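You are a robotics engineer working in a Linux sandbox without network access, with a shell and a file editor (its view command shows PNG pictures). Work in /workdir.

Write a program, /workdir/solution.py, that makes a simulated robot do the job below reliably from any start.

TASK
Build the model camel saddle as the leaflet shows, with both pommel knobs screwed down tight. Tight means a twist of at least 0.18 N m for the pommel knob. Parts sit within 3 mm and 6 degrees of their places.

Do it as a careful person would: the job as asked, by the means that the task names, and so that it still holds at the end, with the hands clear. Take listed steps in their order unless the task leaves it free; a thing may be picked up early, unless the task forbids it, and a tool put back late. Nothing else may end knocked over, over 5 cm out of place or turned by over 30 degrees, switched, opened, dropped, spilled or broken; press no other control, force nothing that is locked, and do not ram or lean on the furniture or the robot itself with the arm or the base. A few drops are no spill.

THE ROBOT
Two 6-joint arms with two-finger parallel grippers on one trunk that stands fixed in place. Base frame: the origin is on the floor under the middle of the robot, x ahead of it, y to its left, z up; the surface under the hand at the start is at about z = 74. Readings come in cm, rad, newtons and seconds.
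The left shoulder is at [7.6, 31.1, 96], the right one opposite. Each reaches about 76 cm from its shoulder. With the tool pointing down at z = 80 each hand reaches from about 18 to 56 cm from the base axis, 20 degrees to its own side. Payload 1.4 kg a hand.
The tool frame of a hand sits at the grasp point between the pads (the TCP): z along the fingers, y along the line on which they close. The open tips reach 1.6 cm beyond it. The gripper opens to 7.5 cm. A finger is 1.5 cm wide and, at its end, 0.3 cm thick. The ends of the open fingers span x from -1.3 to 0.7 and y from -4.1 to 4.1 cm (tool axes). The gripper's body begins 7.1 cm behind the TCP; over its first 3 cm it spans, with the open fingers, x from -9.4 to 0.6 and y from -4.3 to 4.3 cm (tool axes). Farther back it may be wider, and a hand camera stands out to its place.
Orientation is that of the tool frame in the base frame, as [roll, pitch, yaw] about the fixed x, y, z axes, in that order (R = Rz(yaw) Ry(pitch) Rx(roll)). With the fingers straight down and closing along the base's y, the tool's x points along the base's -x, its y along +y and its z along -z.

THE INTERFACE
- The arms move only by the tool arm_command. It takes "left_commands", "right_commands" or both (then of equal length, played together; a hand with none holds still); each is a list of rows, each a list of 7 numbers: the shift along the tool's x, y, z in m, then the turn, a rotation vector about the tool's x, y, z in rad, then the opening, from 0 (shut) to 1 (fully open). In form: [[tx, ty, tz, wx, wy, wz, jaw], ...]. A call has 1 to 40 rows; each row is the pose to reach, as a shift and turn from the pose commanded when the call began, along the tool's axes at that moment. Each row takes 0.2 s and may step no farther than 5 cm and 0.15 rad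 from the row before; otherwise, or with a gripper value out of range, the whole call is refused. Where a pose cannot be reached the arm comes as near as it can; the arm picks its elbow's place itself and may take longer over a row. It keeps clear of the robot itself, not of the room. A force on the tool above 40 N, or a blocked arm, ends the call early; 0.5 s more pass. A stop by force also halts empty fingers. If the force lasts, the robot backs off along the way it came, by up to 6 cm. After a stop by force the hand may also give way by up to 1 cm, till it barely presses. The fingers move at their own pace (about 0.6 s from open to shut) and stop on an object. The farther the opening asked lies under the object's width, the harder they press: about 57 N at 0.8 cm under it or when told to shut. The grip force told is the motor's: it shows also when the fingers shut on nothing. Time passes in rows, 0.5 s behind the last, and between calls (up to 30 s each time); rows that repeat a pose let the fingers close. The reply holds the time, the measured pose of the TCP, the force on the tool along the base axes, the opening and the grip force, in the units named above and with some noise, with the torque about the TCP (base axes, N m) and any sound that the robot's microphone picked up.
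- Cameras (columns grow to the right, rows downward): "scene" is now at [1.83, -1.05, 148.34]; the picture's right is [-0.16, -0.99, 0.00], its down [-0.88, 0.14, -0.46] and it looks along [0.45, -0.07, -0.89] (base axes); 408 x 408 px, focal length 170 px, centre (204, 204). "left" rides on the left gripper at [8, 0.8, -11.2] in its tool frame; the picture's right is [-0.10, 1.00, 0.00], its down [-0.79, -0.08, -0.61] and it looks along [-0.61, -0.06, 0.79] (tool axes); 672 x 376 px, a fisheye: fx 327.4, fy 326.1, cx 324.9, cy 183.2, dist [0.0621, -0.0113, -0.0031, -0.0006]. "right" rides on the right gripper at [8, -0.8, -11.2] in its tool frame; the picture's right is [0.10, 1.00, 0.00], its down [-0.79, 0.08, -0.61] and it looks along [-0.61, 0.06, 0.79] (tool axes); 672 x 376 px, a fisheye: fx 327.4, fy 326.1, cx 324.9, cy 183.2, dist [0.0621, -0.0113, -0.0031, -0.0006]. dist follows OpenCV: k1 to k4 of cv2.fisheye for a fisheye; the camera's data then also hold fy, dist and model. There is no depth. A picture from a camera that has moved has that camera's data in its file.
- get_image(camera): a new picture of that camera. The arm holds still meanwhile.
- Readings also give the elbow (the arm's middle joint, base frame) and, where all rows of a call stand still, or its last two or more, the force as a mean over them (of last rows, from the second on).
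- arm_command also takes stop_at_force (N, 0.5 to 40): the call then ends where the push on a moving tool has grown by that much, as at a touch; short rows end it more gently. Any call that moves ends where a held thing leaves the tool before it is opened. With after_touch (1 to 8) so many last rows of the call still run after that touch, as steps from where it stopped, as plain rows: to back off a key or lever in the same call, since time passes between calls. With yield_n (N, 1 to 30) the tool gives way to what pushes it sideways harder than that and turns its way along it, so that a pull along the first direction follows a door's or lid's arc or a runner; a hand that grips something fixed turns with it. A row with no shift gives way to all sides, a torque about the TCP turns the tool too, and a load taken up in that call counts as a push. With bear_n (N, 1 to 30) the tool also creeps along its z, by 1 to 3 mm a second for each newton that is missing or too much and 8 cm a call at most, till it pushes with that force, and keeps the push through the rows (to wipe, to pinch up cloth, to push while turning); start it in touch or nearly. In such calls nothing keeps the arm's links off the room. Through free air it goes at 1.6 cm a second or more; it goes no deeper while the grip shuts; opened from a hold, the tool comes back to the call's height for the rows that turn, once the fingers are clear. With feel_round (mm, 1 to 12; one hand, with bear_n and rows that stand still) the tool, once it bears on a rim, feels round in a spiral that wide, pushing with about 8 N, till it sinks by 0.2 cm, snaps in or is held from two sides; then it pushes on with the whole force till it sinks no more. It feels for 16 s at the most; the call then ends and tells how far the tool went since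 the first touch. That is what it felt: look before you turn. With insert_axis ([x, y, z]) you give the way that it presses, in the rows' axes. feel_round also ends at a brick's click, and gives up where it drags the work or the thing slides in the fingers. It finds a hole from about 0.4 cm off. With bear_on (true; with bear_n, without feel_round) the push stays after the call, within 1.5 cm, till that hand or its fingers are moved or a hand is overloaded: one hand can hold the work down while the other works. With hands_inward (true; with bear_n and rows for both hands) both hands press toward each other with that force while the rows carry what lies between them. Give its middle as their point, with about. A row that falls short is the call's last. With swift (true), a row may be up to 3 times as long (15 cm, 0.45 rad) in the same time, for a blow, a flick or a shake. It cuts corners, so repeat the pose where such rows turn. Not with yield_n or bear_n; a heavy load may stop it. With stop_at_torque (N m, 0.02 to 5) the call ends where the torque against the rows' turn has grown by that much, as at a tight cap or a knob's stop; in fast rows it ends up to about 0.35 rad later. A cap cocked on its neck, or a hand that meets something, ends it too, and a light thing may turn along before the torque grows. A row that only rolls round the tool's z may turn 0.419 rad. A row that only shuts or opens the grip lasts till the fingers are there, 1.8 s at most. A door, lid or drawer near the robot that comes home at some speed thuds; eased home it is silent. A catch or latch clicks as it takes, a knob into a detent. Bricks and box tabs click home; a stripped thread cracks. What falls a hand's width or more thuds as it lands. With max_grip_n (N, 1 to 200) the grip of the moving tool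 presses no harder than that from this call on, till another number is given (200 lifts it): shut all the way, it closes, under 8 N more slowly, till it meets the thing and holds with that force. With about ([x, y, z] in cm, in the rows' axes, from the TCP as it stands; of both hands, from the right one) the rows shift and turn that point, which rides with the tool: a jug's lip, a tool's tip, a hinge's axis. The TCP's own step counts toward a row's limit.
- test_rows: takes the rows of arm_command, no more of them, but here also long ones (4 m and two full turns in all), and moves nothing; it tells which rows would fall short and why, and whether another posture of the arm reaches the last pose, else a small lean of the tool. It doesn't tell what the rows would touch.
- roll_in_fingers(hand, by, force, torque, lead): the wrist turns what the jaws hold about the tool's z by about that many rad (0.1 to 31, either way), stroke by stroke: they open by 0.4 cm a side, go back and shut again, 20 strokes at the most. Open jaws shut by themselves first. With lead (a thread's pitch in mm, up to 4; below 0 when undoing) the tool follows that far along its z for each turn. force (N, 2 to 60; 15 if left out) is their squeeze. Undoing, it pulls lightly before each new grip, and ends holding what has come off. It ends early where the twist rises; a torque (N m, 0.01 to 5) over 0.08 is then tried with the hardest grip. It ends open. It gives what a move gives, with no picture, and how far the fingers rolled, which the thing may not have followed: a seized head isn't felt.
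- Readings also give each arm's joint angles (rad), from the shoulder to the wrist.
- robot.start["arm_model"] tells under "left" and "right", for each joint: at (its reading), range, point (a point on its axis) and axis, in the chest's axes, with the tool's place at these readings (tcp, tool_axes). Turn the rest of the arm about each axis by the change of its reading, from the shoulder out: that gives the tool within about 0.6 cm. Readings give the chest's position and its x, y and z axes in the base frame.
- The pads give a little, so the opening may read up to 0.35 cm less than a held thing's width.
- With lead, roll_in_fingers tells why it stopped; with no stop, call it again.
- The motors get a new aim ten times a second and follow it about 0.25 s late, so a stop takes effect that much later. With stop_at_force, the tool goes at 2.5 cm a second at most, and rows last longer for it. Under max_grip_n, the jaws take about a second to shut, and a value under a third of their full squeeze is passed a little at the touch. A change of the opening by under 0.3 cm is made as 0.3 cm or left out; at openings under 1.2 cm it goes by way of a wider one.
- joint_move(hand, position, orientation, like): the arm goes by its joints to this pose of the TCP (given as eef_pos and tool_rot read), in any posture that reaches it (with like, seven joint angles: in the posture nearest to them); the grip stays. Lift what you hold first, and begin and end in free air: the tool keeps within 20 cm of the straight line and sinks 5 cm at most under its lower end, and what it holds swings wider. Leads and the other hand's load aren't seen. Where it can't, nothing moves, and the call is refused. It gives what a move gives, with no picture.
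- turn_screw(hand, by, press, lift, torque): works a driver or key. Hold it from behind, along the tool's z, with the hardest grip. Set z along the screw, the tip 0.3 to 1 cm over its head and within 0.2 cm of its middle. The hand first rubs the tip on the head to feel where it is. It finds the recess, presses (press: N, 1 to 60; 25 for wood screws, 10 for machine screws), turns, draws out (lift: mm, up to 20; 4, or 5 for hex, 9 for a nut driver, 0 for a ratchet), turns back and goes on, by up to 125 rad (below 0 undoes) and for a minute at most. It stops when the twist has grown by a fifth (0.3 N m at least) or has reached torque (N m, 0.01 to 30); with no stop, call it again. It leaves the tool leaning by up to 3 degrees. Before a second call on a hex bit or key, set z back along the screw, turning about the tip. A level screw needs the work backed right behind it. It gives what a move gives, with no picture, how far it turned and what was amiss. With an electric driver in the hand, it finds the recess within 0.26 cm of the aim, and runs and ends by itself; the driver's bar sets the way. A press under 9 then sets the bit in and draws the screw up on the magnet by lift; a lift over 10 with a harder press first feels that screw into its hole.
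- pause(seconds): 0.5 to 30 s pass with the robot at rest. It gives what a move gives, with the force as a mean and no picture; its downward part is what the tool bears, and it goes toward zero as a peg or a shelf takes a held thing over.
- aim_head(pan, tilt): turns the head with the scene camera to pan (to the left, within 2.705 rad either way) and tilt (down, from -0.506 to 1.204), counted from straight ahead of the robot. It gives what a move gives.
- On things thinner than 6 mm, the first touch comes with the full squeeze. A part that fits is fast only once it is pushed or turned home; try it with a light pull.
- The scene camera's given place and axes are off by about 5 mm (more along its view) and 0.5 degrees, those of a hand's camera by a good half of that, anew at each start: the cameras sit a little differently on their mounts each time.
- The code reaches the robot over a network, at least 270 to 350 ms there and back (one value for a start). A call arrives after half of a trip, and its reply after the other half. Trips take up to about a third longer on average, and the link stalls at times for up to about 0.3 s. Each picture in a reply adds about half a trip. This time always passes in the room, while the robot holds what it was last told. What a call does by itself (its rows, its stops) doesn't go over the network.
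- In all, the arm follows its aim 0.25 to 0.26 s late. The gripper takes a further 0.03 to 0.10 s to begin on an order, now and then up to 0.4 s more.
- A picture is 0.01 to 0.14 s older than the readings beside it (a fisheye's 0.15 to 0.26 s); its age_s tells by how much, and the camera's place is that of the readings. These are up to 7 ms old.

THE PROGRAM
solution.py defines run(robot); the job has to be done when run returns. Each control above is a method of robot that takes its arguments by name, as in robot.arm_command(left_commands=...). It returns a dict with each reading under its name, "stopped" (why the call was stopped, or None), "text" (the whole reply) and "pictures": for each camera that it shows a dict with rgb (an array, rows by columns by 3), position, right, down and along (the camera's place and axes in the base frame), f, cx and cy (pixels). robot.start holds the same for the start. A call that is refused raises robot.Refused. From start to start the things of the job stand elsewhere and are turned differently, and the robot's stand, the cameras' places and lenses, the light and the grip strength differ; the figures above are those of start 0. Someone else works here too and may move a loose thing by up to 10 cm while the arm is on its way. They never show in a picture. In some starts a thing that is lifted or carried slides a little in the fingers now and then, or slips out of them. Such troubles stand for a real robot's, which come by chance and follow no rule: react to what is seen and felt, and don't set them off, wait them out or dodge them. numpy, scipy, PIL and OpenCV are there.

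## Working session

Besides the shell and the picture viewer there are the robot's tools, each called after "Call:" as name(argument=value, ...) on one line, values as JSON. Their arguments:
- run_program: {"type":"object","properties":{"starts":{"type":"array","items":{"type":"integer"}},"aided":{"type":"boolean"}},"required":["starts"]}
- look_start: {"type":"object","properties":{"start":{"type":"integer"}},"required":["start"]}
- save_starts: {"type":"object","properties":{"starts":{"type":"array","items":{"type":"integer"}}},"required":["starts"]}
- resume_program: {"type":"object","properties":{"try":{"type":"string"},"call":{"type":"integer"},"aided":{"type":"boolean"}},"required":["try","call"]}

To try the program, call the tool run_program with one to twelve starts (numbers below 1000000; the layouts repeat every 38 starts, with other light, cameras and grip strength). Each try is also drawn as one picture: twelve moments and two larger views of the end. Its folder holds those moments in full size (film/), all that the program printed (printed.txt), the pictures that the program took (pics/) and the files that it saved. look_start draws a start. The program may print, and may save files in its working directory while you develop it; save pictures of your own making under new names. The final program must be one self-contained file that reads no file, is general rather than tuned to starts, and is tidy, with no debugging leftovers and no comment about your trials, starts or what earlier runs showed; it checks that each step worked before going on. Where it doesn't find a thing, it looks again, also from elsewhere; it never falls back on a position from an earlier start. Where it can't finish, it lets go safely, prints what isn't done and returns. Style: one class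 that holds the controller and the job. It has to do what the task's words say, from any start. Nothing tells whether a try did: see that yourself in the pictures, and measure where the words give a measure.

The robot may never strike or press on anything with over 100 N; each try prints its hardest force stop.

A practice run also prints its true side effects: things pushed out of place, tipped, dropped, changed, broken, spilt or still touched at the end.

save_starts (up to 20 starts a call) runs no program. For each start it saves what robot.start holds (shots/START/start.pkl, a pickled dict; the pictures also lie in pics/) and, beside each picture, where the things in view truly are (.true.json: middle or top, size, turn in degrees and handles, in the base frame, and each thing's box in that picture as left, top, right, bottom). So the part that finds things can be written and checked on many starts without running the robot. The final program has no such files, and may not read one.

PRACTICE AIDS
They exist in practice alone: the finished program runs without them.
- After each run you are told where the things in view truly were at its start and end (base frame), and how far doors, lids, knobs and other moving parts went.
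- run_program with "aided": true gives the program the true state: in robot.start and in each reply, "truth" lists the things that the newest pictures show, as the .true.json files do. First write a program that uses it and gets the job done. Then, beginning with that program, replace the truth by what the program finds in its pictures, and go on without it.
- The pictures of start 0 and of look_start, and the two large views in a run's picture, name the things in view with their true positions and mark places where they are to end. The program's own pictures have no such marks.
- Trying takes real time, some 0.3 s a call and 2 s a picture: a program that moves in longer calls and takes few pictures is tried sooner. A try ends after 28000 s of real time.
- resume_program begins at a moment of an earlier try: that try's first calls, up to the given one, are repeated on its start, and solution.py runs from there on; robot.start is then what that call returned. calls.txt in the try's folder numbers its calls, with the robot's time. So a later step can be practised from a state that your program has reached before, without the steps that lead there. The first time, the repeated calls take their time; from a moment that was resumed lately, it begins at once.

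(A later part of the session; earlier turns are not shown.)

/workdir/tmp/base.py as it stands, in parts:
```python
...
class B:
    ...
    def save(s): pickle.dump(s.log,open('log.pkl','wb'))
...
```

Call:
run_program(starts=[0], aided=true)

```text
start 0: the program ran to its end; ended at 16 s after 15 calls; force stops 0; side effects: none; picture: runs/004_start0/film.png
truly, at the start (base frame, cm): saddle frame middle [40.3, 3.3, 75.2], turned 144.0 degrees; saddle arch middle [46.4, 27.6, 83.3], turned -88.0 degrees; side lattice middle [48.1, -23.7, 78.7], turned -93.0 degrees; pommel collar middle [31.1, 32.3, 75.5], turned 114.0 degrees; saddle arch middle [46.6, 21.2, 83.3], turned -88.0 degrees; side lattice middle [54.1, -24.0, 78.7], turned -93.0 degrees; pommel collar middle [58.8, 34.5, 75.5], turned 44.0 degrees; saddle seat middle [33.0, -35.6, 75.3], turned -131.0 degrees; pommel knob middle [61.1, -29.1, 75.5], turned 164.0 degrees; pommel knob middle [37.9, -17.0, 75.5], turned -143.0 degrees; arch rack middle [46.5, 24.4, 75.3], turned -88.0 degrees; lattice rack middle [51.1, -23.9, 75.3], turned -93.0 degrees
truly, at the end (base frame, cm): saddle frame middle [40.3, 3.3, 75.2], turned 144.0 degrees; saddle arch middle [46.4, 27.6, 83.3], turned -88.0 degrees; side lattice middle [48.1, -23.7, 78.7], turned -93.0 degrees; pommel collar middle [31.1, 32.3, 75.5], turned 114.0 degrees; saddle arch middle [46.6, 21.2, 83.3], turned -88.0 degrees; side lattice middle [54.1, -24.0, 78.7], turned -93.0 degrees; pommel collar middle [58.8, 34.5, 75.5], turned 44.0 degrees; saddle seat middle [33.0, -35.6, 75.3], turned -131.0 degrees; pommel knob middle [61.1, -29.1, 75.5], turned 164.0 degrees; pommel knob middle [37.9, -17.0, 75.5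], turned -143.0 degrees; lattice rack middle [51.1, -23.9, 75.3], turned -93.0 degrees; leaflet middle [77.4, -8.2, 87.3], turned -89.0 degrees; arch rack middle [46.5, 24.4, 75.3], turned -88.0 degrees
44.0, 'tilt': 0, 'foot_top_z': [74.0, 76.4]}, {'name': 'saddle arch', 'centre': [46.4, 27.6, 83.3], 'size': [1.8, 14.4, 16.5], 'yaw': -88.0, 'tilt': 0, 'foot_top_z': [75.1, 91.6]}, {'name': 'side lattice', 'centre': [48.1, -23.7, 78.7], 'size': [13.6, 1.3, 7.3], 'yaw': -93.0, 'tilt': 0, 'foot_top_z': [75.1, 82.4]}, {'name': 'pommel collar', 'centre': [31.1, 32.3, 75.5], 'size': [2.3, 2.3, 3.0], 'yaw': 114.0, 'tilt': 0, 'foot_top_z': [74.0, 77.0]}, {'name': 'saddle arch', 'centre': [46.6, 21.2, 83.3], 'size': [1.8, 14.4, 16.5], 'yaw': -88.0, 'tilt': 0, 'foot_top_z': [75.1, 91.6]}, {'name': 'side lattice', 'centre': [54.1, -24.0, 78.7], 'size': [13.6, 1.3, 7.3], 'yaw': -93.0, 'tilt': 0, 'foot_top_z': [75.1, 82.4]}, {'name': 'pommel collar', 'centre': [58.8, 34.5, 75.5], 'size': [2.3, 2.3, 3.0], 'yaw': 44.0, 'tilt': 0, 'foot_top_z': [74.0, 77.0]}, {'name': 'saddle seat', 'centre': [33.0, -35.6, 75.3], 'size': [21.6, 5.4, 2.7], 'yaw': -131.0, 'tilt': 0, 'foot_top_z': [74.0, 76.7]}, {'name': 'pommel knob', 'centre': [61.1, -29.1, 75.5], 'size': [3.4, 3.4, 3.1], 'yaw': 164.0, 'tilt': 0, 'foot_top_z': [74.0, 77.1]}, {'name': 'pommel knob', 'centre': [37.9, -17.0, 75.5], 'size': [3.4, 3.4, 3.1], 'yaw': -143.0, 'tilt': 0, 'foot_top_z': [74.0, 77.1]}, {'name': 'arch rack', 'centre': [46.5, 24.4, 75.3], 'size': [11.0, 16.0, 2.6], 'yaw': -88.0, 'tilt': 0, 'foot_top_z': [74.0, 76.6]}, {'name': 'lattice rack', 'centre': [51.1, -23.9, 75.3], 'size': [15.0, 10.0, 2.6], 'yaw': -93.0, 'tilt': 0, 'foot_top_z': [74.0, 76.6]}]
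right move [ 28 -30 104] err [-0.01 -0.93 -0.68] [-0.21 -0.17 -0.03] None [-1.0, -0.2, -0.4] 7.49 [] 1.9
right move [57.87 -1.   96.03] err [-7.34 -7.08  2.25] [ 0.36  5.38 -0.07] None [0.6, 0.4, -0.2] 7.49 [] 5.3
taken
dict_keys(['stopped', 'text', 'taken', 'truth', 'pictures'])
right move [ 65.98 -10.77  97.81] err [-15.13   2.68  -0.07] [-0.24  5.5  -9.8 ] None [0.9, 2.4, -0.5] 7.49 [] 6.9
right move [65.98 -0.77 97.81] err [-14.91  -7.25   0.12] [ 0.24  4.96 -9.82] None [-0.5, 0.1, 0.5] 7.49 [] 8.5
right move [65.98  9.23 97.81] err [-14.69 -17.32   0.14] [ 0.38  4.57 -9.71] None [-1.5, 0.4, -0.8] 7.49 [] 10.2
right move [63.95  9.4  88.51] err [-12.35 -17.06   9.32] [ 1.68 -6.17 -9.43] None [-1.6, -1.6, 0.8] 7.49 [] 11.9
right move [63.95 -0.6  88.51] err [-12.13  -6.95   8.89] [ 1.57 -6.12 -9.46] None [-0.2, -0.2, 0.0] 7.49 [] 13.7
right move [ 63.95 -10.6   88.51] err [-12.04   3.01   8.67] [ 1.56 -6.12 -9.58] None [-0.5, -0.7, -0.1] 7.49 [] 15.4
```

```bash
cd /workdir; ls runs/004_start0 runs/004_start0/*/; cat runs/004_start0/calls.txt | cut -c1-200; python3 -c "
import pickle,numpy as np
from PIL import Image
L=pickle.load(open('runs/004_start0/log.pkl','rb'))
print(L[0]['rd'])
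Image.fromarray(L[0]['pic']['rgb']).rotate(180).resize((1680,940),Image.LANCZOS).save('tmp/a.png')
"
```

```text
runs/004_start0:
calls.txt
film
film.png
log.pkl
pics
printed.txt
solution.py

runs/004_start0/film/:
00_0s.png
01_0s.png
02_5s.png
03_5s.png
04_5s.png
05_11s.png
06_11s.png
07_16s.png
08_16s.png
09_16s.png
10_16s.png
11_16s.png

runs/004_start0/pics/:
000_left.json
000_left.png
000_right.json
000_right.png
000_scene.json
000_scene.png
004_right.json
004_right.png
006_right.json
006_right.png
008_right.json
008_right.png
010_right.json
010_right.png
013_right.json
013_right.png
015_right.json
015_right.png
017_right.json
017_right.png
1 1.9 s arm_command
2 5.3 s arm_command
3 5.7 s get_image
4 6.9 s arm_command
5 7.3 s get_image
6 8.5 s arm_command
7 8.9 s get_image
8 10.2 s arm_command
9 10.6 s get_image
10 11.9 s arm_command
11 12.3 s get_image
12 13.7 s arm_command
13 14.2 s get_image
14 15.4 s arm_command
15 15.9 s get_image
{'stopped': None, 'text': 'taken', 'time_s': 5.3, 'left_eef_pos': [25.61, 47.05, 96.03], 'left_tool_rot': [3.122, -0.004, -3.136], 'left_contact_force': [0.3, -0.3, -0.4], 'left_torque': [-0.01, 0.0, 0.01], 'left_width': 7.49, 'left_grip_force': 0.0, 'left_joint angles': [-0.609, 0.082, 0.0, 1.819, 1.234, 1.588, -0.602], 'left_elbow': [9.4, 32.41, 122.28], 'right_eef_pos': [50.53, -8.08, 98.28], 'right_tool_rot': [3.135, 0.332, 3.138], 'right_contact_force': [0.6, 0.4, -0.2], 'right_torque': [0.03, 0.03, 0.03], 'right_width': 7.49, 'right_grip_force': 0.1, 'right_joint angles': [0.466, 1.004, 0.0, 0.295, 1.541, 1.712, 0.447], 'right_elbow': [27.69, -19.11, 110.21], 'chest position': [0.01, 0.01, 96.0], 'chest axes': [[1.0, 0.0, 0.0], [0.0, 1.0, 0.0], [0.0, 0.0, 1.0]], 'head pan, tilt': [-0.162, 1.094], 'right hand out of reach, approached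 as far as the arm can': 'row 12 (row 12: joint 4 at its end (1 is at the shoulder); short by 1.7 cm and 0.017 rad)', "right joints allow a turn about the tool's z of": [1.571, 0.0], 'taken': ''}
```

View /workdir/tmp/a.png

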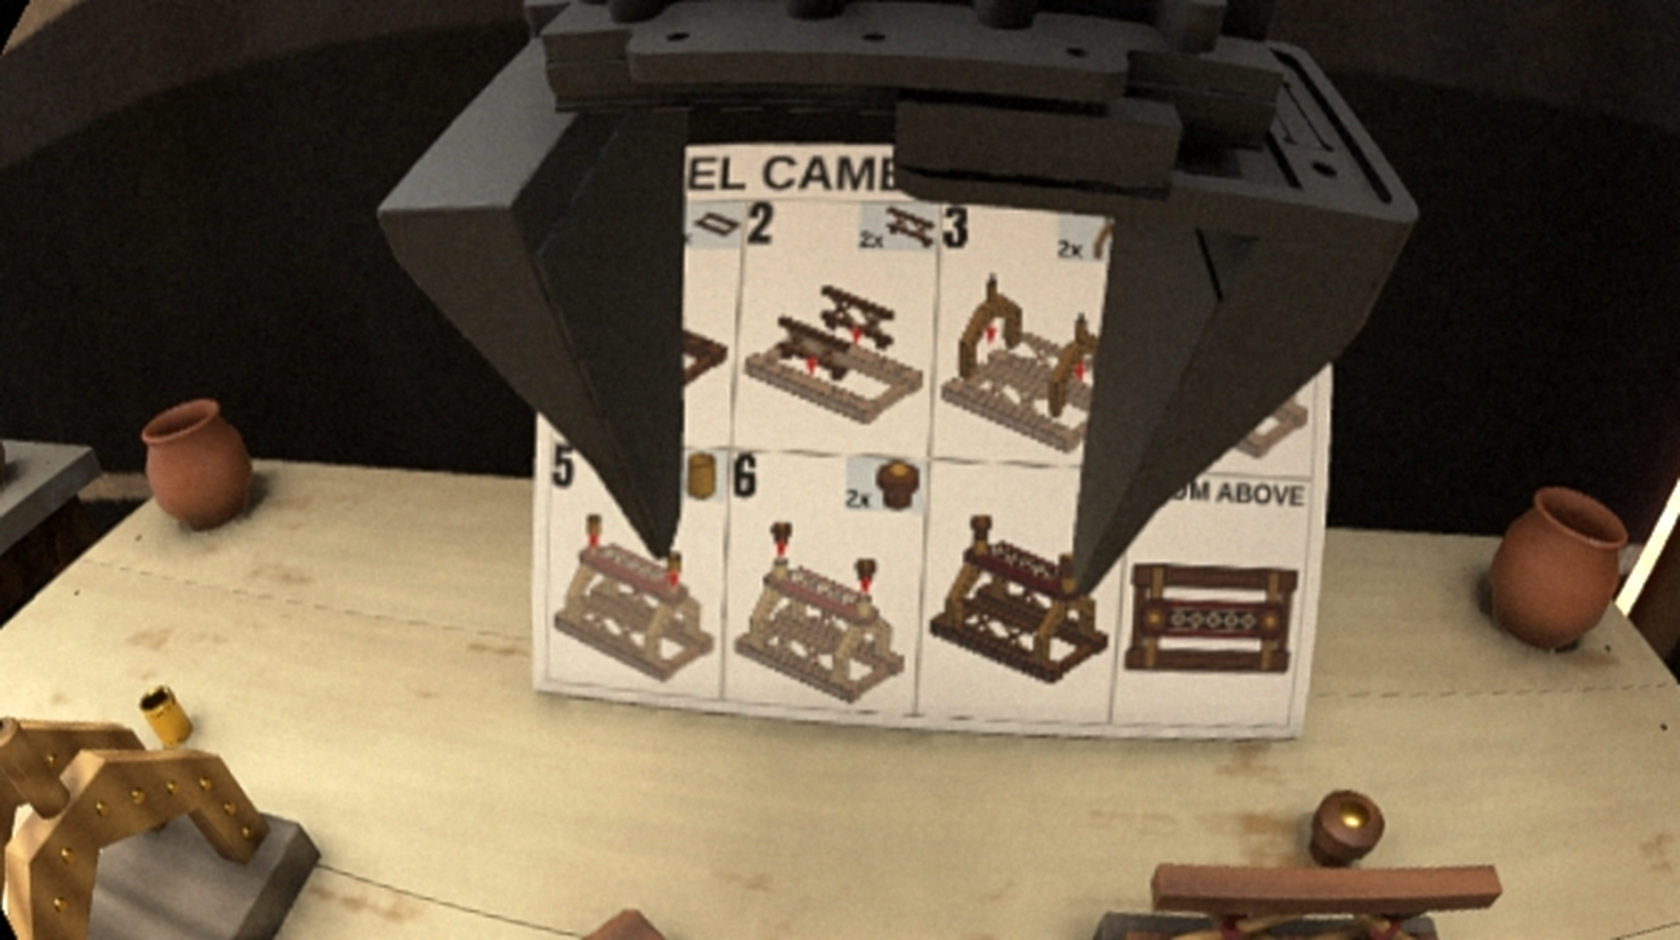

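View /workdir/runs/004_start0/film.png

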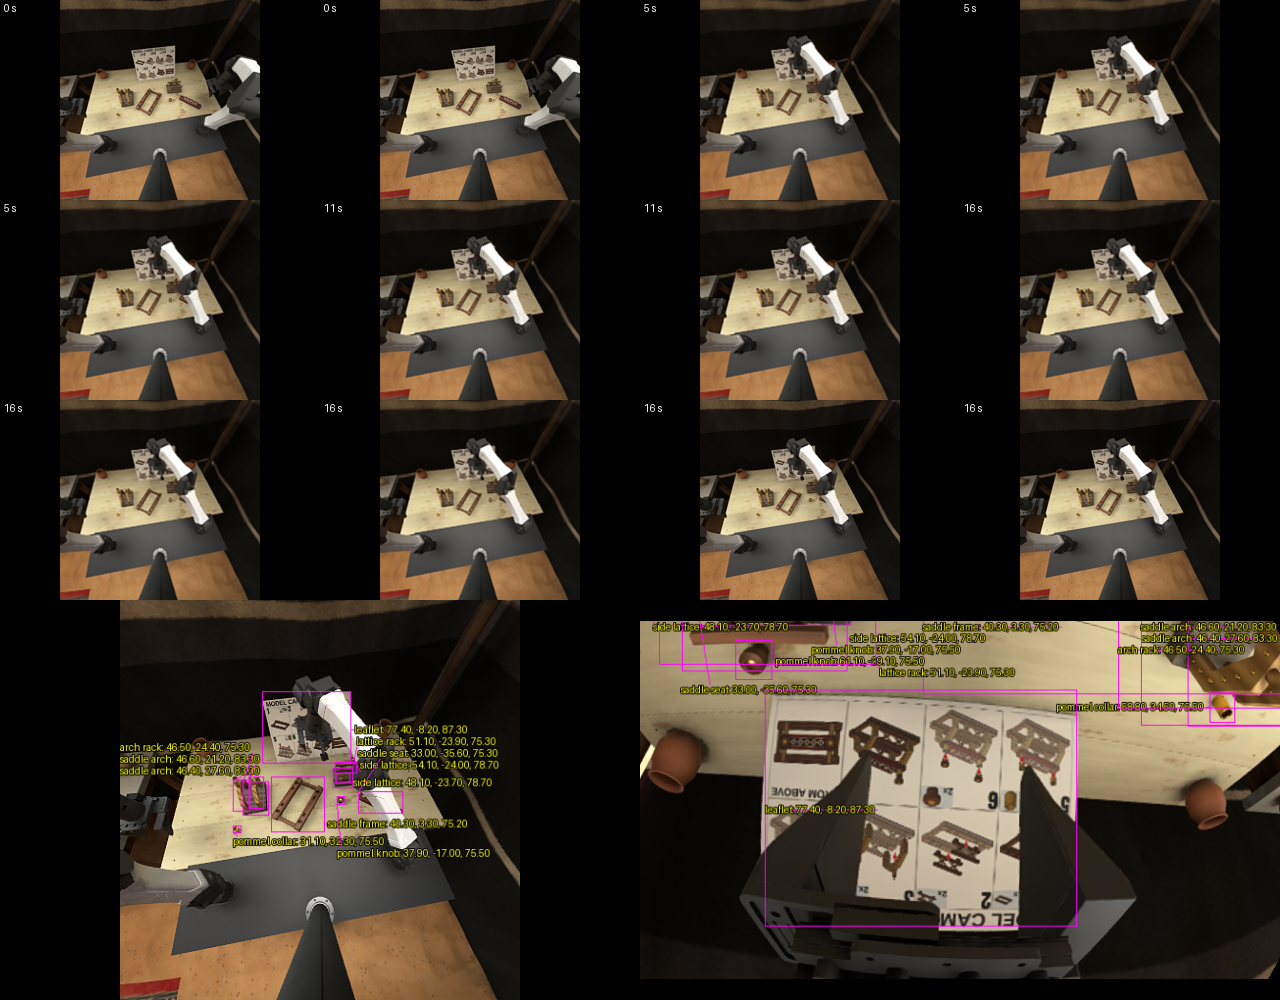

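```bash
cd /workdir; cat > tmp/kin.py <<'E'
import numpy as np, pickle
from scipy.spatial.transform import Rotation as Rot
np.set_printoptions(precision=3,suppress=True,linewidth=200)
for s in (0,1,5,13):
  d=pickle.load(open(f'shots/{s}/start.pkl','rb'))
  for h in ('left','right'):
    m=d['arm_model'][h]
    at=np.array(m['at']);P=np.array(m['point']);A=np.array(m['axis']);tcp=np.array(m['tcp']);Rt=np.array(m['tool_axes']).T
    # bring to q = [0,0,0,pi/2,pi/2,pi/2,0]
    q=np.array([0,0,0,np.pi/2,np.pi/2,np.pi/2,0])
    R=np.eye(3);t=np.zeros(3);out=[]
    for i in range(7):
        p=R@P[i]+t;a=R@A[i]
        if i==2: continue
        out.append((p,a))
        Q=Rot.from_rotvec(a/np.linalg.norm(a)*(q[i]-at[i])).as_matrix()
        R=Q@R;t=Q@(t-p)+p
    if s<2:
      for o in out: print(h,o)
    print(h,'tcp',R@tcp+t,(R@Rt).ravel(),d['chest position'])
E
python3 tmp/kin.py
```

```text
left (array([ 6.  , 30.  , -4.09]), array([ 0.,  0., -1.]))
left (array([ 7.997, 29.998,  0.   ]), array([0., 1., 0.]))
left (array([ 8.004, 30.001, 26.4  ]), array([ 0.,  1., -0.]))
left (array([32.498, 29.995, 32.395]), array([ 0.,  1., -0.]))
left (array([36.453, 29.994, 24.997]), array([1., 0., 0.]))
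left (array([32.501, 29.999, 21.464]), array([-0., -0.,  1.]))
left tcp [28.106 30.002  8.364] [-1.  0.  0. -0.  1.  0. -0.  0. -1.] [0.01, 0.01, 96.0]
right (array([  6.  , -30.  ,  -4.09]), array([0., 0., 1.]))
right (array([  7.998, -30.004,   0.   ]), array([0., 1., 0.]))
right (array([  8.003, -29.998,  26.405]), array([0., 1., 0.]))
right (array([ 32.498, -29.993,  32.402]), array([0., 1., 0.]))
right (array([ 36.452, -29.999,  24.998]), array([-1.,  0., -0.]))
right (array([ 32.501, -30.004,  21.472]), array([ 0., -0., -1.]))
right tcp [ 28.107 -29.999   8.366] [-1.  0.  0.  0.  1. -0. -0. -0. -1.] [0.01, 0.01, 96.0]
left (array([ 6.  , 30.  , -4.09]), array([ 0.,  0., -1.]))
left (array([ 8.   , 30.003,  0.   ]), array([0., 1., 0.]))
left (array([ 7.992, 29.998, 26.402]), array([0., 1., 0.]))
left (array([32.504, 29.995, 32.399]), array([0., 1., 0.]))
left (array([36.452, 29.994, 25.008]), array([ 1., -0.,  0.]))
left (array([32.497, 29.997, 21.469]), array([-0., -0.,  1.]))
left tcp [28.098 29.997  8.375] [-1.  0.  0.  0.  1.  0. -0.  0. -1.] [-0.01, -0.01, 95.99]
right (array([  6.  , -30.  ,  -4.09]), array([0., 0., 1.]))
right (array([  8.002, -29.995,   0.   ]), array([-0.,  1.,  0.]))
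right (array([  8.002, -30.001,  26.396]), array([-0.,  1., -0.]))
right (array([ 32.502, -29.994,  32.396]), array([-0.,  1.,  0.]))
right (array([ 36.449, -29.996,  25.003]), array([-1., -0.,  0.]))
right (array([ 32.498, -29.995,  21.466]), array([-0., -0., -1.]))
right tcp [ 28.096 -29.998   8.373] [-1.  0. -0. -0.  1. -0.  0. -0. -1.] [-0.01, -0.01, 95.99]
left tcp [28.095 29.998  8.367] [-1. -0. -0. -0.  1.  0.  0.  0. -1.] [-0.01, 0.01, 96.01]
right tcp [ 28.1   -30.002   8.376] [-1.  0.  0.  0.  1. -0. -0. -0. -1.] [-0.01, 0.01, 96.01]
left tcp [28.103 29.999  8.375] [-1. -0. -0. -0.  1. -0.  0. -0. -1.] [0.02, -0.02, 96.0]
right tcp [ 28.098 -30.005   8.368] [-1. -0. -0. -0.  1.  0. -0. -0. -1.] [0.02, -0.02, 96.0]
```

```bash
cd /workdir; cat > tmp/base.py <<'E'
import numpy as np, cv2, pickle
from scipy.spatial.transform import Rotation as Rot
np.set_printoptions(precision=2,suppress=True,linewidth=200)
def pose(R,p):
    T=np.eye(4);T[:3,:3]=R;T[:3,3]=p;return T
def rz(a): return Rot.from_rotvec([0,0,a]).as_matrix()
def ry(a): return Rot.from_rotvec([0,a,0]).as_matrix()
def rx(a): return Rot.from_rotvec([a,0,0]).as_matrix()
DOWN=np.diag([-1.,1,-1])
def down(yaw=0,pitch=0):
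    return rz(np.radians(yaw))@ry(-np.radians(pitch))@DOWN
SIDE={'left':1,'right':-1}
L1,L2,BEND=26.4,np.hypot(24.5,6),np.arctan2(6,24.5)
LO=np.array([-2.5,-1.536,.035,-1.536,-1.536,-2.059]);HI=np.array([2.5,2.059,3.054,1.536,1.536,2.059])
def fk(h,a):
    ph=a[1]+a[2]+a[3]-np.pi; e=a[1]+a[2]-BEND
    r=2+L1*np.sin(a[1])+L2*np.sin(e)-7.4*np.sin(ph); z=96+L1*np.cos(a[1])+L2*np.cos(e)-7.4*np.cos(ph)
    R=rz(a[0])@ry(ph)@rx(a[4])@rz(a[5])@DOWN
    return pose(R,np.array([6+r*np.cos(a[0]),30*SIDE[h]+r*np.sin(a[0]),z])+R@[4.4,0,16.63])
def ik(h,T):
    R=T[:3,:3];W=T[:3,3]-R@[4.4,0,16.63]-[6,30*SIDE[h],96]
    a0=np.arctan2(W[1],W[0]); ph,a4,a5=Rot.from_matrix(rz(-a0)@R@DOWN).as_euler('YXZ')
    r=np.hypot(W[0],W[1])-2+7.4*np.sin(ph); z=W[2]+7.4*np.cos(ph)
    c=(r*r+z*z-L1*L1-L2*L2)/(2*L1*L2)
    if abs(c)>1: return None
    e=np.arccos(c); a1=np.arctan2(r,z)-np.arctan2(L2*np.sin(e),L1+L2*np.cos(e))
    return np.array([a0,a1,e+BEND,ph+np.pi-a1-e-BEND,a4,a5])
def margin(h,T):
    a=ik(h,T)
    if a is None: return -1
    return min((a-LO).min(),(HI-a).min(),a[2]-BEND-.15)
class B:
    def __init__(s,robot):
        s.r=robot; s.last=robot.start; s.jaw={'left':1.,'right':1.}; s.log=[]; s.n=0
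        s.cmd={h:s.T(h) for h in SIDE}
    def T(s,h):
        return pose(Rot.from_euler('xyz',s.last[h+'_tool_rot']).as_matrix(),s.last[h+'_eef_pos'])
    def take(s,r):
        s.last={**s.last,**r}; return r
    def rows(s,h,path,**kw):
        C=s.cmd[h];Ci=np.linalg.inv(C);rows=[]
        for P in path:
            D=Ci@P; rows.append([*(D[:3,3]/100),*Rot.from_matrix(D[:3,:3]).as_rotvec(),s.jaw[h]])
        r=s.take(s.r.arm_command(**{h+'_commands':rows},**kw)); s.cmd[h]=path[-1]
        T=s.T(h);P=path[-1]
        print(h,'move',P[:3,3],'err',T[:3,3]-P[:3,3],np.degrees(Rot.from_matrix(T[:3,:3]@P[:3,:3].T).as_rotvec()),r['stopped'],r[h+'_contact_force'],r[h+'_width'],r['time_s'],[(k,v) for k,v in r.items() if not k.startswith(('left_','right_','chest','head','time','text','truth','pictures','stopped'))])
        return r
    def move(s,h,T,step=3.,rstep=.12,jaw=None,hold=1,**kw):
        if jaw is not None: s.jaw[h]=jaw
        C=s.cmd[h]; d=T[:3,3]-C[:3,3]; w=Rot.from_matrix(C[:3,:3].T@T[:3,:3]).as_rotvec()
        n=int(max(1,np.ceil(np.linalg.norm(d)/step),np.ceil(np.linalg.norm(w)/rstep)))
        path=[pose(C[:3,:3]@Rot.from_rotvec(w*(i+1)/n).as_matrix(),C[:3,3]+d*(i+1)/n) for i in range(n)]
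        return s.rows(h,path+[path[-1]]*hold,**kw)
    def jmove(s,h,T,jaw=None,hold=1):
        if jaw is not None: s.jaw[h]=jaw
        a,b=ik(h,s.cmd[h]),ik(h,T)
        for n in range(1,200):
            path=[fk(h,a+(b-a)*i/n) for i in range(n+1)]
            if all(np.linalg.norm(p[:3,3]-q[:3,3])<4 and Rot.from_matrix(p[:3,:3].T@q[:3,:3]).magnitude()<.14 for p,q in zip(path,path[1:])): break
        path=path[1:]+[path[-1]]*hold
        for i in range(0,len(path),20): r=s.rows(h,path[i:i+20])
        return r
    def pic(s,c,tag=''):
        r=s.take(s.r.get_image(camera=c))
        s.log.append(dict(tag=tag,cam=c,pic=r['pictures'][c],truth=r.get('truth'),rd={k:v for k,v in s.last.items() if k not in('pictures','truth','arm_model')}))
        return r
    def save(s): pickle.dump(s.log,open('log.pkl','wb'))
def campose(target,dist,yaw,elev,off=15):
    # target seen at off degrees from the camera axis, away from the fingers; ray elev below horizontal
    R=down(yaw,52.4-(elev-off))
    ray=rz(np.radians(yaw))@[np.cos(np.radians(elev)),0,-np.sin(np.radians(elev))]
    return pose(R,np.array(target)-ray*dist-R@np.array([8,0,-11.2]))
E
cat > tmp/t.py <<'E'
exec(open('tmp/base.py').read())
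d=pickle.load(open('shots/0/start.pkl','rb'))
class R: start=d
b=B(R)
for h in SIDE:
    a=ik(h,b.T(h));print(a,d[h+'_joint angles'],np.abs(fk(h,a)-b.T(h)).max())
for tg in ([73,-8,86],[73,-18,86],[73,2,86]):
  for dist in (22,30):
    for elev in (20,30,40,50):
        T=campose(tg,dist,10,elev);print(tg,dist,elev,T[:3,3],round(margin('right',T),2))
# reach with the tool down
for z in (76,80,84,88,92,96,100,104):
    print(z,[max([r for r in np.arange(15,75,.5) if margin('right',pose(down(yaw,p),[6+r,-30,z]))>.03]+[0]) for p in(-10,0,10,20,45) for yaw in (0,90)])
E
python3 tmp/t.py
```

```text
[ 0.61  0.08  1.82  1.23  0.02 -0.6 ] [-0.609, 0.082, 0.0, 1.819, 1.232, 1.588, -0.602] 3.552713678800501e-15
[-0.55  0.09  1.81  1.24 -0.01  0.55] [-0.552, 0.089, 0.0, 1.808, 1.243, 1.58, -0.55] 2.220446049250313e-16
[73, -8, 86] 22 20 [66.09 -9.22 91.83] 0.43
[73, -8, 86] 22 30 [67.19 -9.02 92.96] -1
[73, -8, 86] 22 40 [68.47 -8.8  93.88] -1
[73, -8, 86] 22 50 [69.89 -8.55 94.56] -1
[73, -8, 86] 30 20 [ 58.69 -10.52  94.57] 0.98
[73, -8, 86] 30 30 [ 60.37 -10.23  96.96] 0.29
[73, -8, 86] 30 40 [62.44 -9.86 99.02] -1
[73, -8, 86] 30 50 [ 64.83  -9.44 100.69] -1
[73, -18, 86] 22 20 [ 66.09 -19.22  91.83] 0.71
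[73, -18, 86] 22 30 [ 67.19 -19.02  92.96] -1
[73, -18, 86] 22 40 [ 68.47 -18.8   93.88] -1
[73, -18, 86] 22 50 [ 69.89 -18.55  94.56] -1
[73, -18, 86] 30 20 [ 58.69 -20.52  94.57] 1.16
[73, -18, 86] 30 30 [ 60.37 -20.23  96.96] 0.62
[73, -18, 86] 30 40 [ 62.44 -19.86  99.02] -1
[73, -18, 86] 30 50 [ 64.83 -19.44 100.69] -1
[73, 2, 86] 22 20 [66.09  0.78 91.83] -1
[73, 2, 86] 22 30 [67.19  0.98 92.96] -1
[73, 2, 86] 22 40 [68.47  1.2  93.88] -1
[73, 2, 86] 22 50 [69.89  1.45 94.56] -1
[73, 2, 86] 30 20 [58.69 -0.52 94.57] 0.59
[73, 2, 86] 30 30 [60.37 -0.23 96.96] -1
[73, 2, 86] 30 40 [62.44  0.14 99.02] -1
[73, 2, 86] 30 50 [ 64.83   0.56 100.69] -1
76 [np.float64(44.5), np.float64(52.5), np.float64(48.5), np.float64(53.0), np.float64(53.0), np.float64(53.0), np.float64(57.0), np.float64(53.0), np.float64(67.0), np.float64(51.0)]
80 [np.float64(44.0), np.float64(52.0), np.float64(48.0), np.float64(52.5), np.float64(52.5), np.float64(52.5), np.float64(56.5), np.float64(52.5), np.float64(67.0), np.float64(51.0)]
84 [np.float64(42.5), np.float64(51.5), np.float64(47.5), np.float64(51.5), np.float64(51.5), np.float64(51.5), np.float64(56.0), np.float64(51.5), np.float64(66.5), np.float64(49.5)]
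88 [np.float64(40.5), np.float64(50.0), np.float64(46.0), np.float64(50.0), np.float64(50.5), np.float64(50.0), np.float64(54.5), np.float64(50.0), np.float64(65.5), np.float64(47.0)]
92 [np.float64(37.0), np.float64(47.5), np.float64(43.5), np.float64(47.5), np.float64(49.0), np.float64(47.5), np.float64(53.0), np.float64(47.0), np.float64(64.5), np.float64(43.5)]
96 [np.float64(31.5), np.float64(44.0), np.float64(40.0), np.float64(44.0), np.float64(46.5), np.float64(44.0), np.float64(51.5), np.float64(43.0), np.float64(63.0), np.float64(36.5)]
100 [0, np.float64(38.0), np.float64(34.0), np.float64(38.0), np.float64(43.0), np.float64(37.5), np.float64(49.0), np.float64(36.5), np.float64(61.0), 0]
104 [0, 0, 0, 0, np.float64(36.5), 0, np.float64(45.5), 0, np.float64(58.5), 0]
```

```bash
cd /workdir; cat > tmp/job.py <<'E'
def plan():
    P=[]
    for tg,dist,elev,yaw in [([70,-20,81],24,25,5),([70,-9,81],24,25,10),([70,3,81],25,22,15),([73,3,93],27,15,15),([73,-9,93],26,15,10),([73,-20,93],26,15,5)]:
        P.append(('right','leaf',campose(tg,dist,yaw,elev)))
    for tg,dist,elev,yaw in [([48,-24,78],20,35,0),([48,-24,78],20,50,-25),([48,-24,78],20,45,40),([48,-24,78],22,65,0),([48,-24,78],22,60,80),([48,-24,78],22,60,-80)]:
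        P.append(('right','lat',campose(tg,dist,yaw,elev)))
    for tg,dist,elev,yaw in [([33,-35.6,75],20,80,-40),([33,-35.6,75],20,50,-40),([33,-35.6,75],20,50,40),([33,-35.6,75],20,90,40)]:
        P.append(('right','seat',campose(tg,dist,yaw,elev)))
    for tg,dist,elev,yaw in [([38,-17,75],16,60,0),([38,-17,75],16,35,0),([40,3,75],22,60,50),([40,3,75],24,45,20)]:
        P.append(('right','knob',campose(tg,dist,yaw,elev)))
    P.append(('right',None,pose(down(),[26,-45,96])))
    for tg,dist,elev,yaw in [([31,32,75],16,80,0),([31,32,75],16,50,0),([40,3,75],23,70,-36),([40,3,75],23,55,-70),([36,6,75],18,70,-36),([34,10,75],18,85,-60)]:
        P.append(('left','frame',campose(tg,dist,yaw,elev)))
    P.append(('left',None,pose(down(-20,10),[30,25,99])))
    for tg,dist,elev,yaw in [([46,24,84],24,45,0),([46,24,84],24,30,0),([46,27,84],24,45,-50),([46,27,84],24,35,-70),([46,27,88],20,45,-30),([46,21,84],24,45,40)]:
        P.append(('left','arch',campose(tg,dist,yaw,elev)))
    return P
def run(robot):
    b=B(robot)
    b.jmove('right',pose(down(0,10),[30,-35,100]))
    for h,tag,T in plan():
        if margin(h,T)<.03: print('skip',tag);continue
        b.jmove(h,T,hold=2)
        if tag: b.pic(h,tag)
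    b.save()
E
cat tmp/base.py tmp/job.py > solution.py; python3 -c "
exec(open('solution.py').read())
for h,t,T in plan(): print(h,t,T[:3,3],round(margin(h,T),2))"
```

```text
right leaf [ 61.74 -20.72  88.27] 0.98
right leaf [ 61.83 -10.44  88.27] 0.77
right leaf [60.74  0.52 88.2 ] 0.53
right leaf [61.09 -0.19 99.49] 0.39
right leaf [ 61.81 -10.97  99.23] 0.78
right leaf [ 61.68 -20.99  99.23] 0.97
right lat [ 44.37 -24.    84.3 ] 0.91
right lat [ 46.3  -23.21  85.03] 0.85
right lat [ 46.1  -25.59  84.84] 0.98
right lat [ 47.16 -24.    87.08] 0.41
right lat [ 47.72 -25.6   86.98] 0.48
right lat [ 47.72 -22.4   86.98] 0.44
right seat [ 34.45 -36.82  82.02] 0.56
right seat [ 31.57 -34.4   82.03] 0.63
right seat [ 31.57 -36.8   82.03] 0.68
right seat [ 35.36 -33.62  81.59] 0.47
right knob [ 39.38 -17.    78.78] 0.95
right knob [ 37.65 -17.    79.01] 0.66
right knob [38.96  1.76 83.98] 0.52
right knob [35.01  1.19 84.66] 0.97
right None [ 26. -45.  96.] 0.3
left frame [33.59 32.   78.08] 0.69
left frame [31.7  32.   78.96] 0.55
left frame [39.69  3.22 85.06] 0.26
left frame [38.98  5.79 84.62] 0.75
left frame [37.07  5.22 80.36] 0.54
left frame [35.34  7.69 79.84] 0.28
left None [30. 25. 99.] 0.33
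left arch [40.69 24.   93.66] 0.77
left arch [38.37 24.   91.96] 0.76
left arch [42.59 31.06 93.66] 0.59
left arch [43.64 33.49 92.6 ] 0.45
left arch [43.85 28.24 94.84] 0.66
left arch [41.94 17.59 93.66] 0.52
```

```bash
cd /workdir; python3 - <<'E'
s=open('tmp/job.py').read()
s=s.replace("'lat',campose(tg,dist,","'lat',campose(tg,dist+3,").replace("'knob',campose(tg,dist,","'knob',campose(tg,dist+4,").replace("'frame',campose(tg,dist,","'frame',campose(tg,dist+3,").replace("'arch',campose(tg,dist,","'arch',campose(tg,dist+3,")
s=s.replace("    for tg,dist,elev,yaw in [([48,-24,78],20,35,0)","    P.append(('right',None,pose(down(0,30),[45,-24,98])))\n    for tg,dist,elev,yaw in [([48,-24,78],20,35,0)")
s=s.replace("    for tg,dist,elev,yaw in [([33,-35.6,75],20,80","    P.append(('right',None,pose(down(-40,0),[33,-35,92])))\n    for tg,dist,elev,yaw in [([33,-35.6,75],20,80")
s=s.replace("    P.append(('right',None,pose(down(),[26,-45,96])))","    P.append(('right',None,pose(down(),[32,-5,96])))\n    P.append(('right',None,pose(down(),[26,-45,96])))")
s=s.replace("([31,32,75],16,50,0),","([31,32,75],16,50,0),([26,15,75],30,60,-30),")
s=s.replace("    P.append(('left',None,pose(down(-20,10),[30,25,99])))","    P.append(('left',None,pose(down(-20,0),[28,10,95])))\n    P.append(('left',None,pose(down(-20,10),[30,25,99])))")
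open('tmp/job.py','w').write(s)
E
cat tmp/base.py tmp/job.py > solution.py
```

```text
(no output)
```

Call:
run_program(starts=[0], aided=true)

```text
start 0: the program ran to its end; ended at 120 s after 74 calls; force stops 0; side effects: none; picture: runs/005_start0/film.png
truly, at the start (base frame, cm): saddle frame middle [40.3, 3.3, 75.2], turned 144.0 degrees; saddle arch middle [46.4, 27.6, 83.3], turned -88.0 degrees; side lattice middle [48.1, -23.7, 78.7], turned -93.0 degrees; pommel collar middle [31.1, 32.3, 75.5], turned 114.0 degrees; saddle arch middle [46.6, 21.2, 83.3], turned -88.0 degrees; side lattice middle [54.1, -24.0, 78.7], turned -93.0 degrees; pommel collar middle [58.8, 34.5, 75.5], turned 44.0 degrees; saddle seat middle [33.0, -35.6, 75.3], turned -131.0 degrees; pommel knob middle [61.1, -29.1, 75.5], turned 164.0 degrees; pommel knob middle [37.9, -17.0, 75.5], turned -143.0 degrees; arch rack middle [46.5, 24.4, 75.3], turned -88.0 degrees; lattice rack middle [51.1, -23.9, 75.3], turned -93.0 degrees
truly, at the end (base frame, cm): saddle frame middle [46.2, 2.5, 75.2], turned 144.0 degrees; saddle arch middle [46.4, 27.6, 83.3], turned -88.0 degrees; side lattice middle [48.1, -23.7, 78.7], turned -93.0 degrees; pommel collar middle [31.1, 32.3, 75.5], turned 114.0 degrees; saddle arch middle [46.6, 21.2, 83.3], turned -88.0 degrees; side lattice middle [54.1, -24.0, 78.7], turned -93.0 degrees; saddle seat middle [33.0, -35.6, 75.3], turned -131.0 degrees; pommel knob middle [61.1, -29.1, 75.5], turned 164.0 degrees; pommel knob middle [37.9, -17.0, 75.5], turned -143.0 degrees; arch rack middle [46.5, 24.4, 75.3], turned -88.0 degrees; lattice rack middle [51.1, -23.9, 75.3], turned -93.0 degrees
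 turn about the tool's z of", [2.094, -2.094])]
left move [29.77 32.   81.26] err [ 0.02  0.01 -0.1 ] [0.03 0.27 0.22] None [0.0, -0.1, -0.7] 7.49 82.0 [("left joints allow a turn about the tool's z of", [2.094, -2.269])]
left move [19.83 18.56 93.5 ] err [ 0.04  0.06 -0.25] [-0.21  0.27 -0.16] None [-0.4, 0.1, -0.8] 7.49 85.1 [("left joints allow a turn about the tool's z of", [2.443, -2.094])]
left move [38.86  3.83 87.88] err [-0.18 -0.12  0.19] [ 0.15 -0.14 -0.2 ] None [-6.2, 4.4, -2.2] 7.49 88.2 [("left joints allow a turn about the tool's z of", [2.094, -2.094])]
left move [38.39  7.41 87.08] err [-0.05  0.08 -0.09] [ 0.52 -0.02  0.22] None [1.0, -0.2, 0.7] 7.49 91.1 [("left joints allow a turn about the tool's z of", [1.396, -2.793])]
left move [36.24  5.82 83.18] err [0.17 0.06 0.21] [-0.38 -0.17 -0.01] None [0.3, -0.2, -0.5] 7.49 94.0 [("left joints allow a turn about the tool's z of", [2.094, -2.094])]
left move [35.2   7.91 82.83] err [ 0.11 -0.01  0.14] [-0.38 -0.39  0.45] None [-1.6, 0.8, -0.5] 7.49 96.7 [("left joints allow a turn about the tool's z of", [1.745, -2.443])]
left move [28. 10. 95.] err [-0.02 -0.07 -0.21] [ 0.25  0.09 -0.37] None [1.7, -0.6, 0.7] 7.49 99.7 [("left joints allow a turn about the tool's z of", [2.443, -1.745])]
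left move [30. 25. 99.] err [ 0.08 -0.01 -0.02] [ 0.18 -0.09  0.35] None [0.4, -1.5, 0.1] 7.49 102.0 [("left joints allow a turn about the tool's z of", [1.92, -2.269])]
left move [38.57 24.   95.79] err [ 0.14 -0.13  0.28] [-0.35 -0.23 -0.35] None [0.2, -0.1, -0.2] 7.49 103.9 [("left joints allow a turn about the tool's z of", [2.269, -1.92])]
left move [35.78 24.   93.46] err [ 0.05  0.01 -0.04] [-0.07  0.33  0.04] None [0.8, -0.7, -0.1] 7.49 106.1 [("left joints allow a turn about the tool's z of", [2.443, -1.92])]
left move [41.23 32.69 95.79] err [0.02 0.04 0.05] [ 0.13 -0.34  0.26] None [-1.3, -0.9, -0.8] 7.49 109.6 [("left joints allow a turn about the tool's z of", [1.047, -3.142])]
left move [42.8  35.8  94.32] err [-0.04 -0.02  0.04] [0.09 0.   0.08] None [-4.1, -1.8, -2.0] 7.49 112.0 [("left joints allow a turn about the tool's z of", [0.524, -3.665])]
left move [42.02 29.3  96.96] err [ 0.03  0.04 -0.08] [-0.46  0.33 -0.12] None [3.7, 0.7, 1.8] 7.49 115.1 [("left joints allow a turn about the tool's z of", [1.571, -2.618])]
left move [40.31 16.23 95.79] err [0.03 0.07 0.05] [-0.37 -0.02 -0.32] None [-0.7, -0.1, 0.6] 7.49 119.1 [("left joints allow a turn about the tool's z of", [3.316, -0.873])]
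```

```bash
cd /workdir; cat runs/005*/printed.txt | cut -c1-250
```

```text
right move [ 30. -35. 100.] err [ 0.13 -0.15 -0.07] [0.03 0.32 0.1 ] None [0.5, 0.1, 0.4] 7.49 1.5 [("right joints allow a turn about the tool's z of", [2.443, -1.92])]
right move [ 61.74 -20.72  88.27] err [-0.13 -0.16  0.26] [-0.25  0.09 -0.03] None [-0.9, -0.6, -0.4] 7.49 5.0 [("right joints allow a turn about the tool's z of", [1.92, -2.094])]
right move [ 61.83 -10.44  88.27] err [0.03 0.09 0.32] [ 0.26 -0.13  0.11] None [-0.8, -1.4, 0.1] 7.49 7.6 [("right joints allow a turn about the tool's z of", [1.92, -2.269])]
right move [60.74  0.52 88.2 ] err [-0.07  0.22  0.25] [ 0.26 -0.26  0.41] None [-7.0, -4.9, -0.3] 7.49 10.1 [("right joints allow a turn about the tool's z of", [1.745, -2.269])]
right move [61.09 -0.19 99.49] err [ 0.03  0.22 -0.44] [-0.07  0.31  0.24] None [-1.1, -0.1, -1.2] 7.49 12.7 [("right joints allow a turn about the tool's z of", [1.92, -2.269])]
right move [ 61.81 -10.97  99.23] err [ 0.06  0.08 -0.51] [-0.19  0.35 -0.16] None [2.5, -0.1, -0.7] 7.49 15.1 [("right joints allow a turn about the tool's z of", [1.92, -2.094])]
right move [ 61.68 -20.99  99.23] err [ 0.09  0.1  -0.32] [-0.11  0.65 -0.23] None [1.5, -0.3, 0.6] 7.49 17.7 [("right joints allow a turn about the tool's z of", [1.92, -2.094])]
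right move [ 45. -24.  98.] err [ 0.05  0.01 -0.12] [-0.18  0.09  0.1 ] None [-3.8, -1.6, -2.7] 7.49 20.5 [("right joints allow a turn about the tool's z of", [1.92, -2.269])]
right move [ 41.92 -24.    86.02] err [-0.05 -0.1  -0.11] [-0.08  0.43  0.04] None [1.3, -0.2, -0.3] 7.49 22.5 [("right joints allow a turn about the tool's z of", [1.92, -2.269])]
right move [ 44.56 -22.39  87.32] err [ 0.04 -0.08  0.08] [ 0.15 -0.4   0.31] None [-0.9, -0.4, -1.0] 7.49 25.1 [("right joints allow a turn about the tool's z of", [1.396, -2.793])]
right move [ 44.48 -26.96  86.96] err [-0.08  0.1  -0.17] [-0.34  0.54 -0.28] None [0.2, -0.6, -0.7] 7.49 28.8 [("right joints allow a turn about the tool's z of", [2.793, -1.396])]
right move [ 45.9 -24.   89.8] err [ 0.1  -0.05  0.14] [ 0.21 -0.52  0.1 ] None [0.8, -0.4, -0.9] 7.49 31.8 [("right joints allow a turn about the tool's z of", [1.92, -2.269])]
right move [ 47.46 -27.08  89.57] err [ 0.05  0.03 -0.17] [-0.12  0.34  0.06] None [-0.3, -0.2, 0.2] 7.49 35.6 [("right joints allow a turn about the tool's z of", [3.491, -0.698])]
right move [ 46.88 -20.94  89.61] err [ 0.08 -0.06  0.02] [ 0.33 -0.22 -0.02] None [3.9, -0.3, -0.3] 7.49 41.1 [("right joints allow a turn about the tool's z of", [0.524, -3.665])]
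right move [ 47.46 -20.92  89.57] err [ 0.04 -0.06  0.05] [ 0.18 -0.   -0.01] None [-0.4, -0.5, -0.6] 7.49 42.6 [("right joints allow a turn about the tool's z of", [0.349, -3.665])]
right move [ 33. -35.  92.] err [ 0.    0.07 -0.06] [-0.16  0.13 -0.08] None [2.4, -0.2, -0.8] 7.49 45.7 [("right joints allow a turn about the tool's z of", [1.571, -2.618])]
right move [ 34.45 -36.82  82.02] err [-0.13  0.06  0.12] [-0.16  0.29 -0.01] None [-1.9, 1.4, 0.8] 7.49 47.6 [("right joints allow a turn about the tool's z of", [1.745, -2.443])]
right move [ 31.57 -34.4   82.03] err [ 0.04 -0.06 -0.06] [0.05 0.09 0.02] None [-0.2, 0.0, 1.4] 7.49 50.4 [("right joints allow a turn about the tool's z of", [1.571, -2.793])]
right move [ 31.57 -36.8   82.03] err [ 0.09 -0.05 -0.01] [-0.35 -0.32 -0.06] None [0.3, -0.7, -0.2] 7.49 54.5 [("right joints allow a turn about the tool's z of", [3.316, -1.047])]
right move [ 35.36 -33.62  81.59] err [0.04 0.01 0.08] [ 0.28 -0.47 -0.05] None [-1.1, -0.7, 1.2] 7.49 57.6 [("right joints allow a turn about the tool's z of", [2.793, -1.396])]
right move [ 37.38 -17.    82.24] err [ 0.   -0.13 -0.05] [-0.6   0.29  0.19] None [1.1, 0.3, -0.3] 7.49 61.0 [("right joints allow a turn about the tool's z of", [1.745, -2.443])]
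right move [ 34.37 -17.    81.3 ] err [ 0.04 -0.09 -0.04] [-0.17  0.31 -0.02] None [-1.1, 0.2, 0.6] 7.49 63.6 [("right joints allow a turn about the tool's z of", [1.571, -2.618])]
right move [37.67  0.22 87.44] err [ 0.18 -0.03  0.2 ] [-0.05 -0.22 -0.43] None [-0.9, -1.5, 0.3] 7.49 67.1 [("right joints allow a turn about the tool's z of", [2.269, -1.92])]
right move [32.36  0.22 87.49] err [ 0.14  0.05 -0.28] [-0.12  0.38 -0.08] None [0.5, -0.3, 0.4] 7.49 70.0 [("right joints allow a turn about the tool's z of", [1.571, -2.618])]
right move [32. -5. 96.] err [0.04 0.05 0.06] [-0.2  -0.57  0.32] None [-1.7, 0.1, -0.2] 7.49 72.7 [("right joints allow a turn about the tool's z of", [1.396, -2.793])]
right move [ 26. -45.  96.] err [-0.13 -0.07 -0.03] [-0.61  0.52  0.04] None [3.2, -1.2, 1.5] 7.49 76.6 [("right joints allow a turn about the tool's z of", [2.793, -1.571])]
left move [33.06 32.   81.04] err [0.17 0.02 0.97] [-1.16 -0.68 -0.24] None [-1.4, 1.0, 6.0] 7.49 79.3 [("left joints allow a turn about the tool's z of", [2.094, -2.094])]
left move [29.77 32.   81.26] err [ 0.02  0.01 -0.1 ] [0.03 0.27 0.22] None [0.0, -0.1, -0.7] 7.49 82.0 [("left joints allow a turn about the tool's z of", [2.094, -2.269])]
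left move [19.83 18.56 93.5 ] err [ 0.04  0.06 -0.25] [-0.21  0.27 -0.16] None [-0.4, 0.1, -0.8] 7.49 85.1 [("left joints allow a turn about the tool's z of", [2.443, -2.094])]
left move [38.86  3.83 87.88] err [-0.18 -0.12  0.19] [ 0.15 -0.14 -0.2 ] None [-6.2, 4.4, -2.2] 7.49 88.2 [("left joints allow a turn about the tool's z of", [2.094, -2.094])]
left move [38.39  7.41 87.08] err [-0.05  0.08 -0.09] [ 0.52 -0.02  0.22] None [1.0, -0.2, 0.7] 7.49 91.1 [("left joints allow a turn about the tool's z of", [1.396, -2.793])]
left move [36.24  5.82 83.18] err [0.17 0.06 0.21] [-0.38 -0.17 -0.01] None [0.3, -0.2, -0.5] 7.49 94.0 [("left joints allow a turn about the tool's z of", [2.094, -2.094])]
left move [35.2   7.91 82.83] err [ 0.11 -0.01  0.14] [-0.38 -0.39  0.45] None [-1.6, 0.8, -0.5] 7.49 96.7 [("left joints allow a turn about the tool's z of", [1.745, -2.443])]
left move [28. 10. 95.] err [-0.02 -0.07 -0.21] [ 0.25  0.09 -0.37] None [1.7, -0.6, 0.7] 7.49 99.7 [("left joints allow a turn about the tool's z of", [2.443, -1.745])]
left move [30. 25. 99.] err [ 0.08 -0.01 -0.02] [ 0.18 -0.09  0.35] None [0.4, -1.5, 0.1] 7.49 102.0 [("left joints allow a turn about the tool's z of", [1.92, -2.269])]
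left move [38.57 24.   95.79] err [ 0.14 -0.13  0.28] [-0.35 -0.23 -0.35] None [0.2, -0.1, -0.2] 7.49 103.9 [("left joints allow a turn about the tool's z of", [2.269, -1.92])]
left move [35.78 24.   93.46] err [ 0.05  0.01 -0.04] [-0.07  0.33  0.04] None [0.8, -0.7, -0.1] 7.49 106.1 [("left joints allow a turn about the tool's z of", [2.443, -1.92])]
left move [41.23 32.69 95.79] err [0.02 0.04 0.05] [ 0.13 -0.34  0.26] None [-1.3, -0.9, -0.8] 7.49 109.6 [("left joints allow a turn about the tool's z of", [1.047, -3.142])]
left move [42.8  35.8  94.32] err [-0.04 -0.02  0.04] [0.09 0.   0.08] None [-4.1, -1.8, -2.0] 7.49 112.0 [("left joints allow a turn about the tool's z of", [0.524, -3.665])]
left move [42.02 29.3  96.96] err [ 0.03  0.04 -0.08] [-0.46  0.33 -0.12] None [3.7, 0.7, 1.8] 7.49 115.1 [("left joints allow a turn about the tool's z of", [1.571, -2.618])]
left move [40.31 16.23 95.79] err [0.03 0.07 0.05] [-0.37 -0.02 -0.32] None [-0.7, -0.1, 0.6] 7.49 119.1 [("left joints allow a turn about the tool's z of", [3.316, -0.873])]
```

```bash
cd /workdir; cat > tmp/sheet.py <<'E'
import pickle,sys,numpy as np
from PIL import Image,ImageDraw
def sheet(ims,cols,out,scale=1,labels=None):
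    w,h=ims[0].size; w=int(w*scale);h=int(h*scale)
    W=Image.new('RGB',(w*cols,h*((len(ims)+cols-1)//cols)))
    for i,im in enumerate(ims):
        im=im.resize((w,h),Image.LANCZOS)
        if labels: ImageDraw.Draw(im).text((3,3),str(labels[i]),fill=(0,255,255))
        W.paste(im,(w*(i%cols),h*(i//cols)))
    W.save(out)
if __name__=='__main__':
    L=pickle.load(open(sys.argv[1]+'/log.pkl','rb')); idx=eval(sys.argv[2])
    sheet([Image.fromarray(L[i]['pic']['rgb']).rotate(180 if L[i]['cam']!='scene' else 0) for i in idx],int(sys.argv[3]),sys.argv[5],float(sys.argv[4]),[f"{i} {L[i]['tag']}" for i in idx])
E
python3 tmp/sheet.py runs/005_start0 "range(6)" 2 1.4 tmp/a.png; python3 tmp/sheet.py runs/005_start0 "range(6,12)" 2 1.4 tmp/b.png
```

```text
(no output)
```

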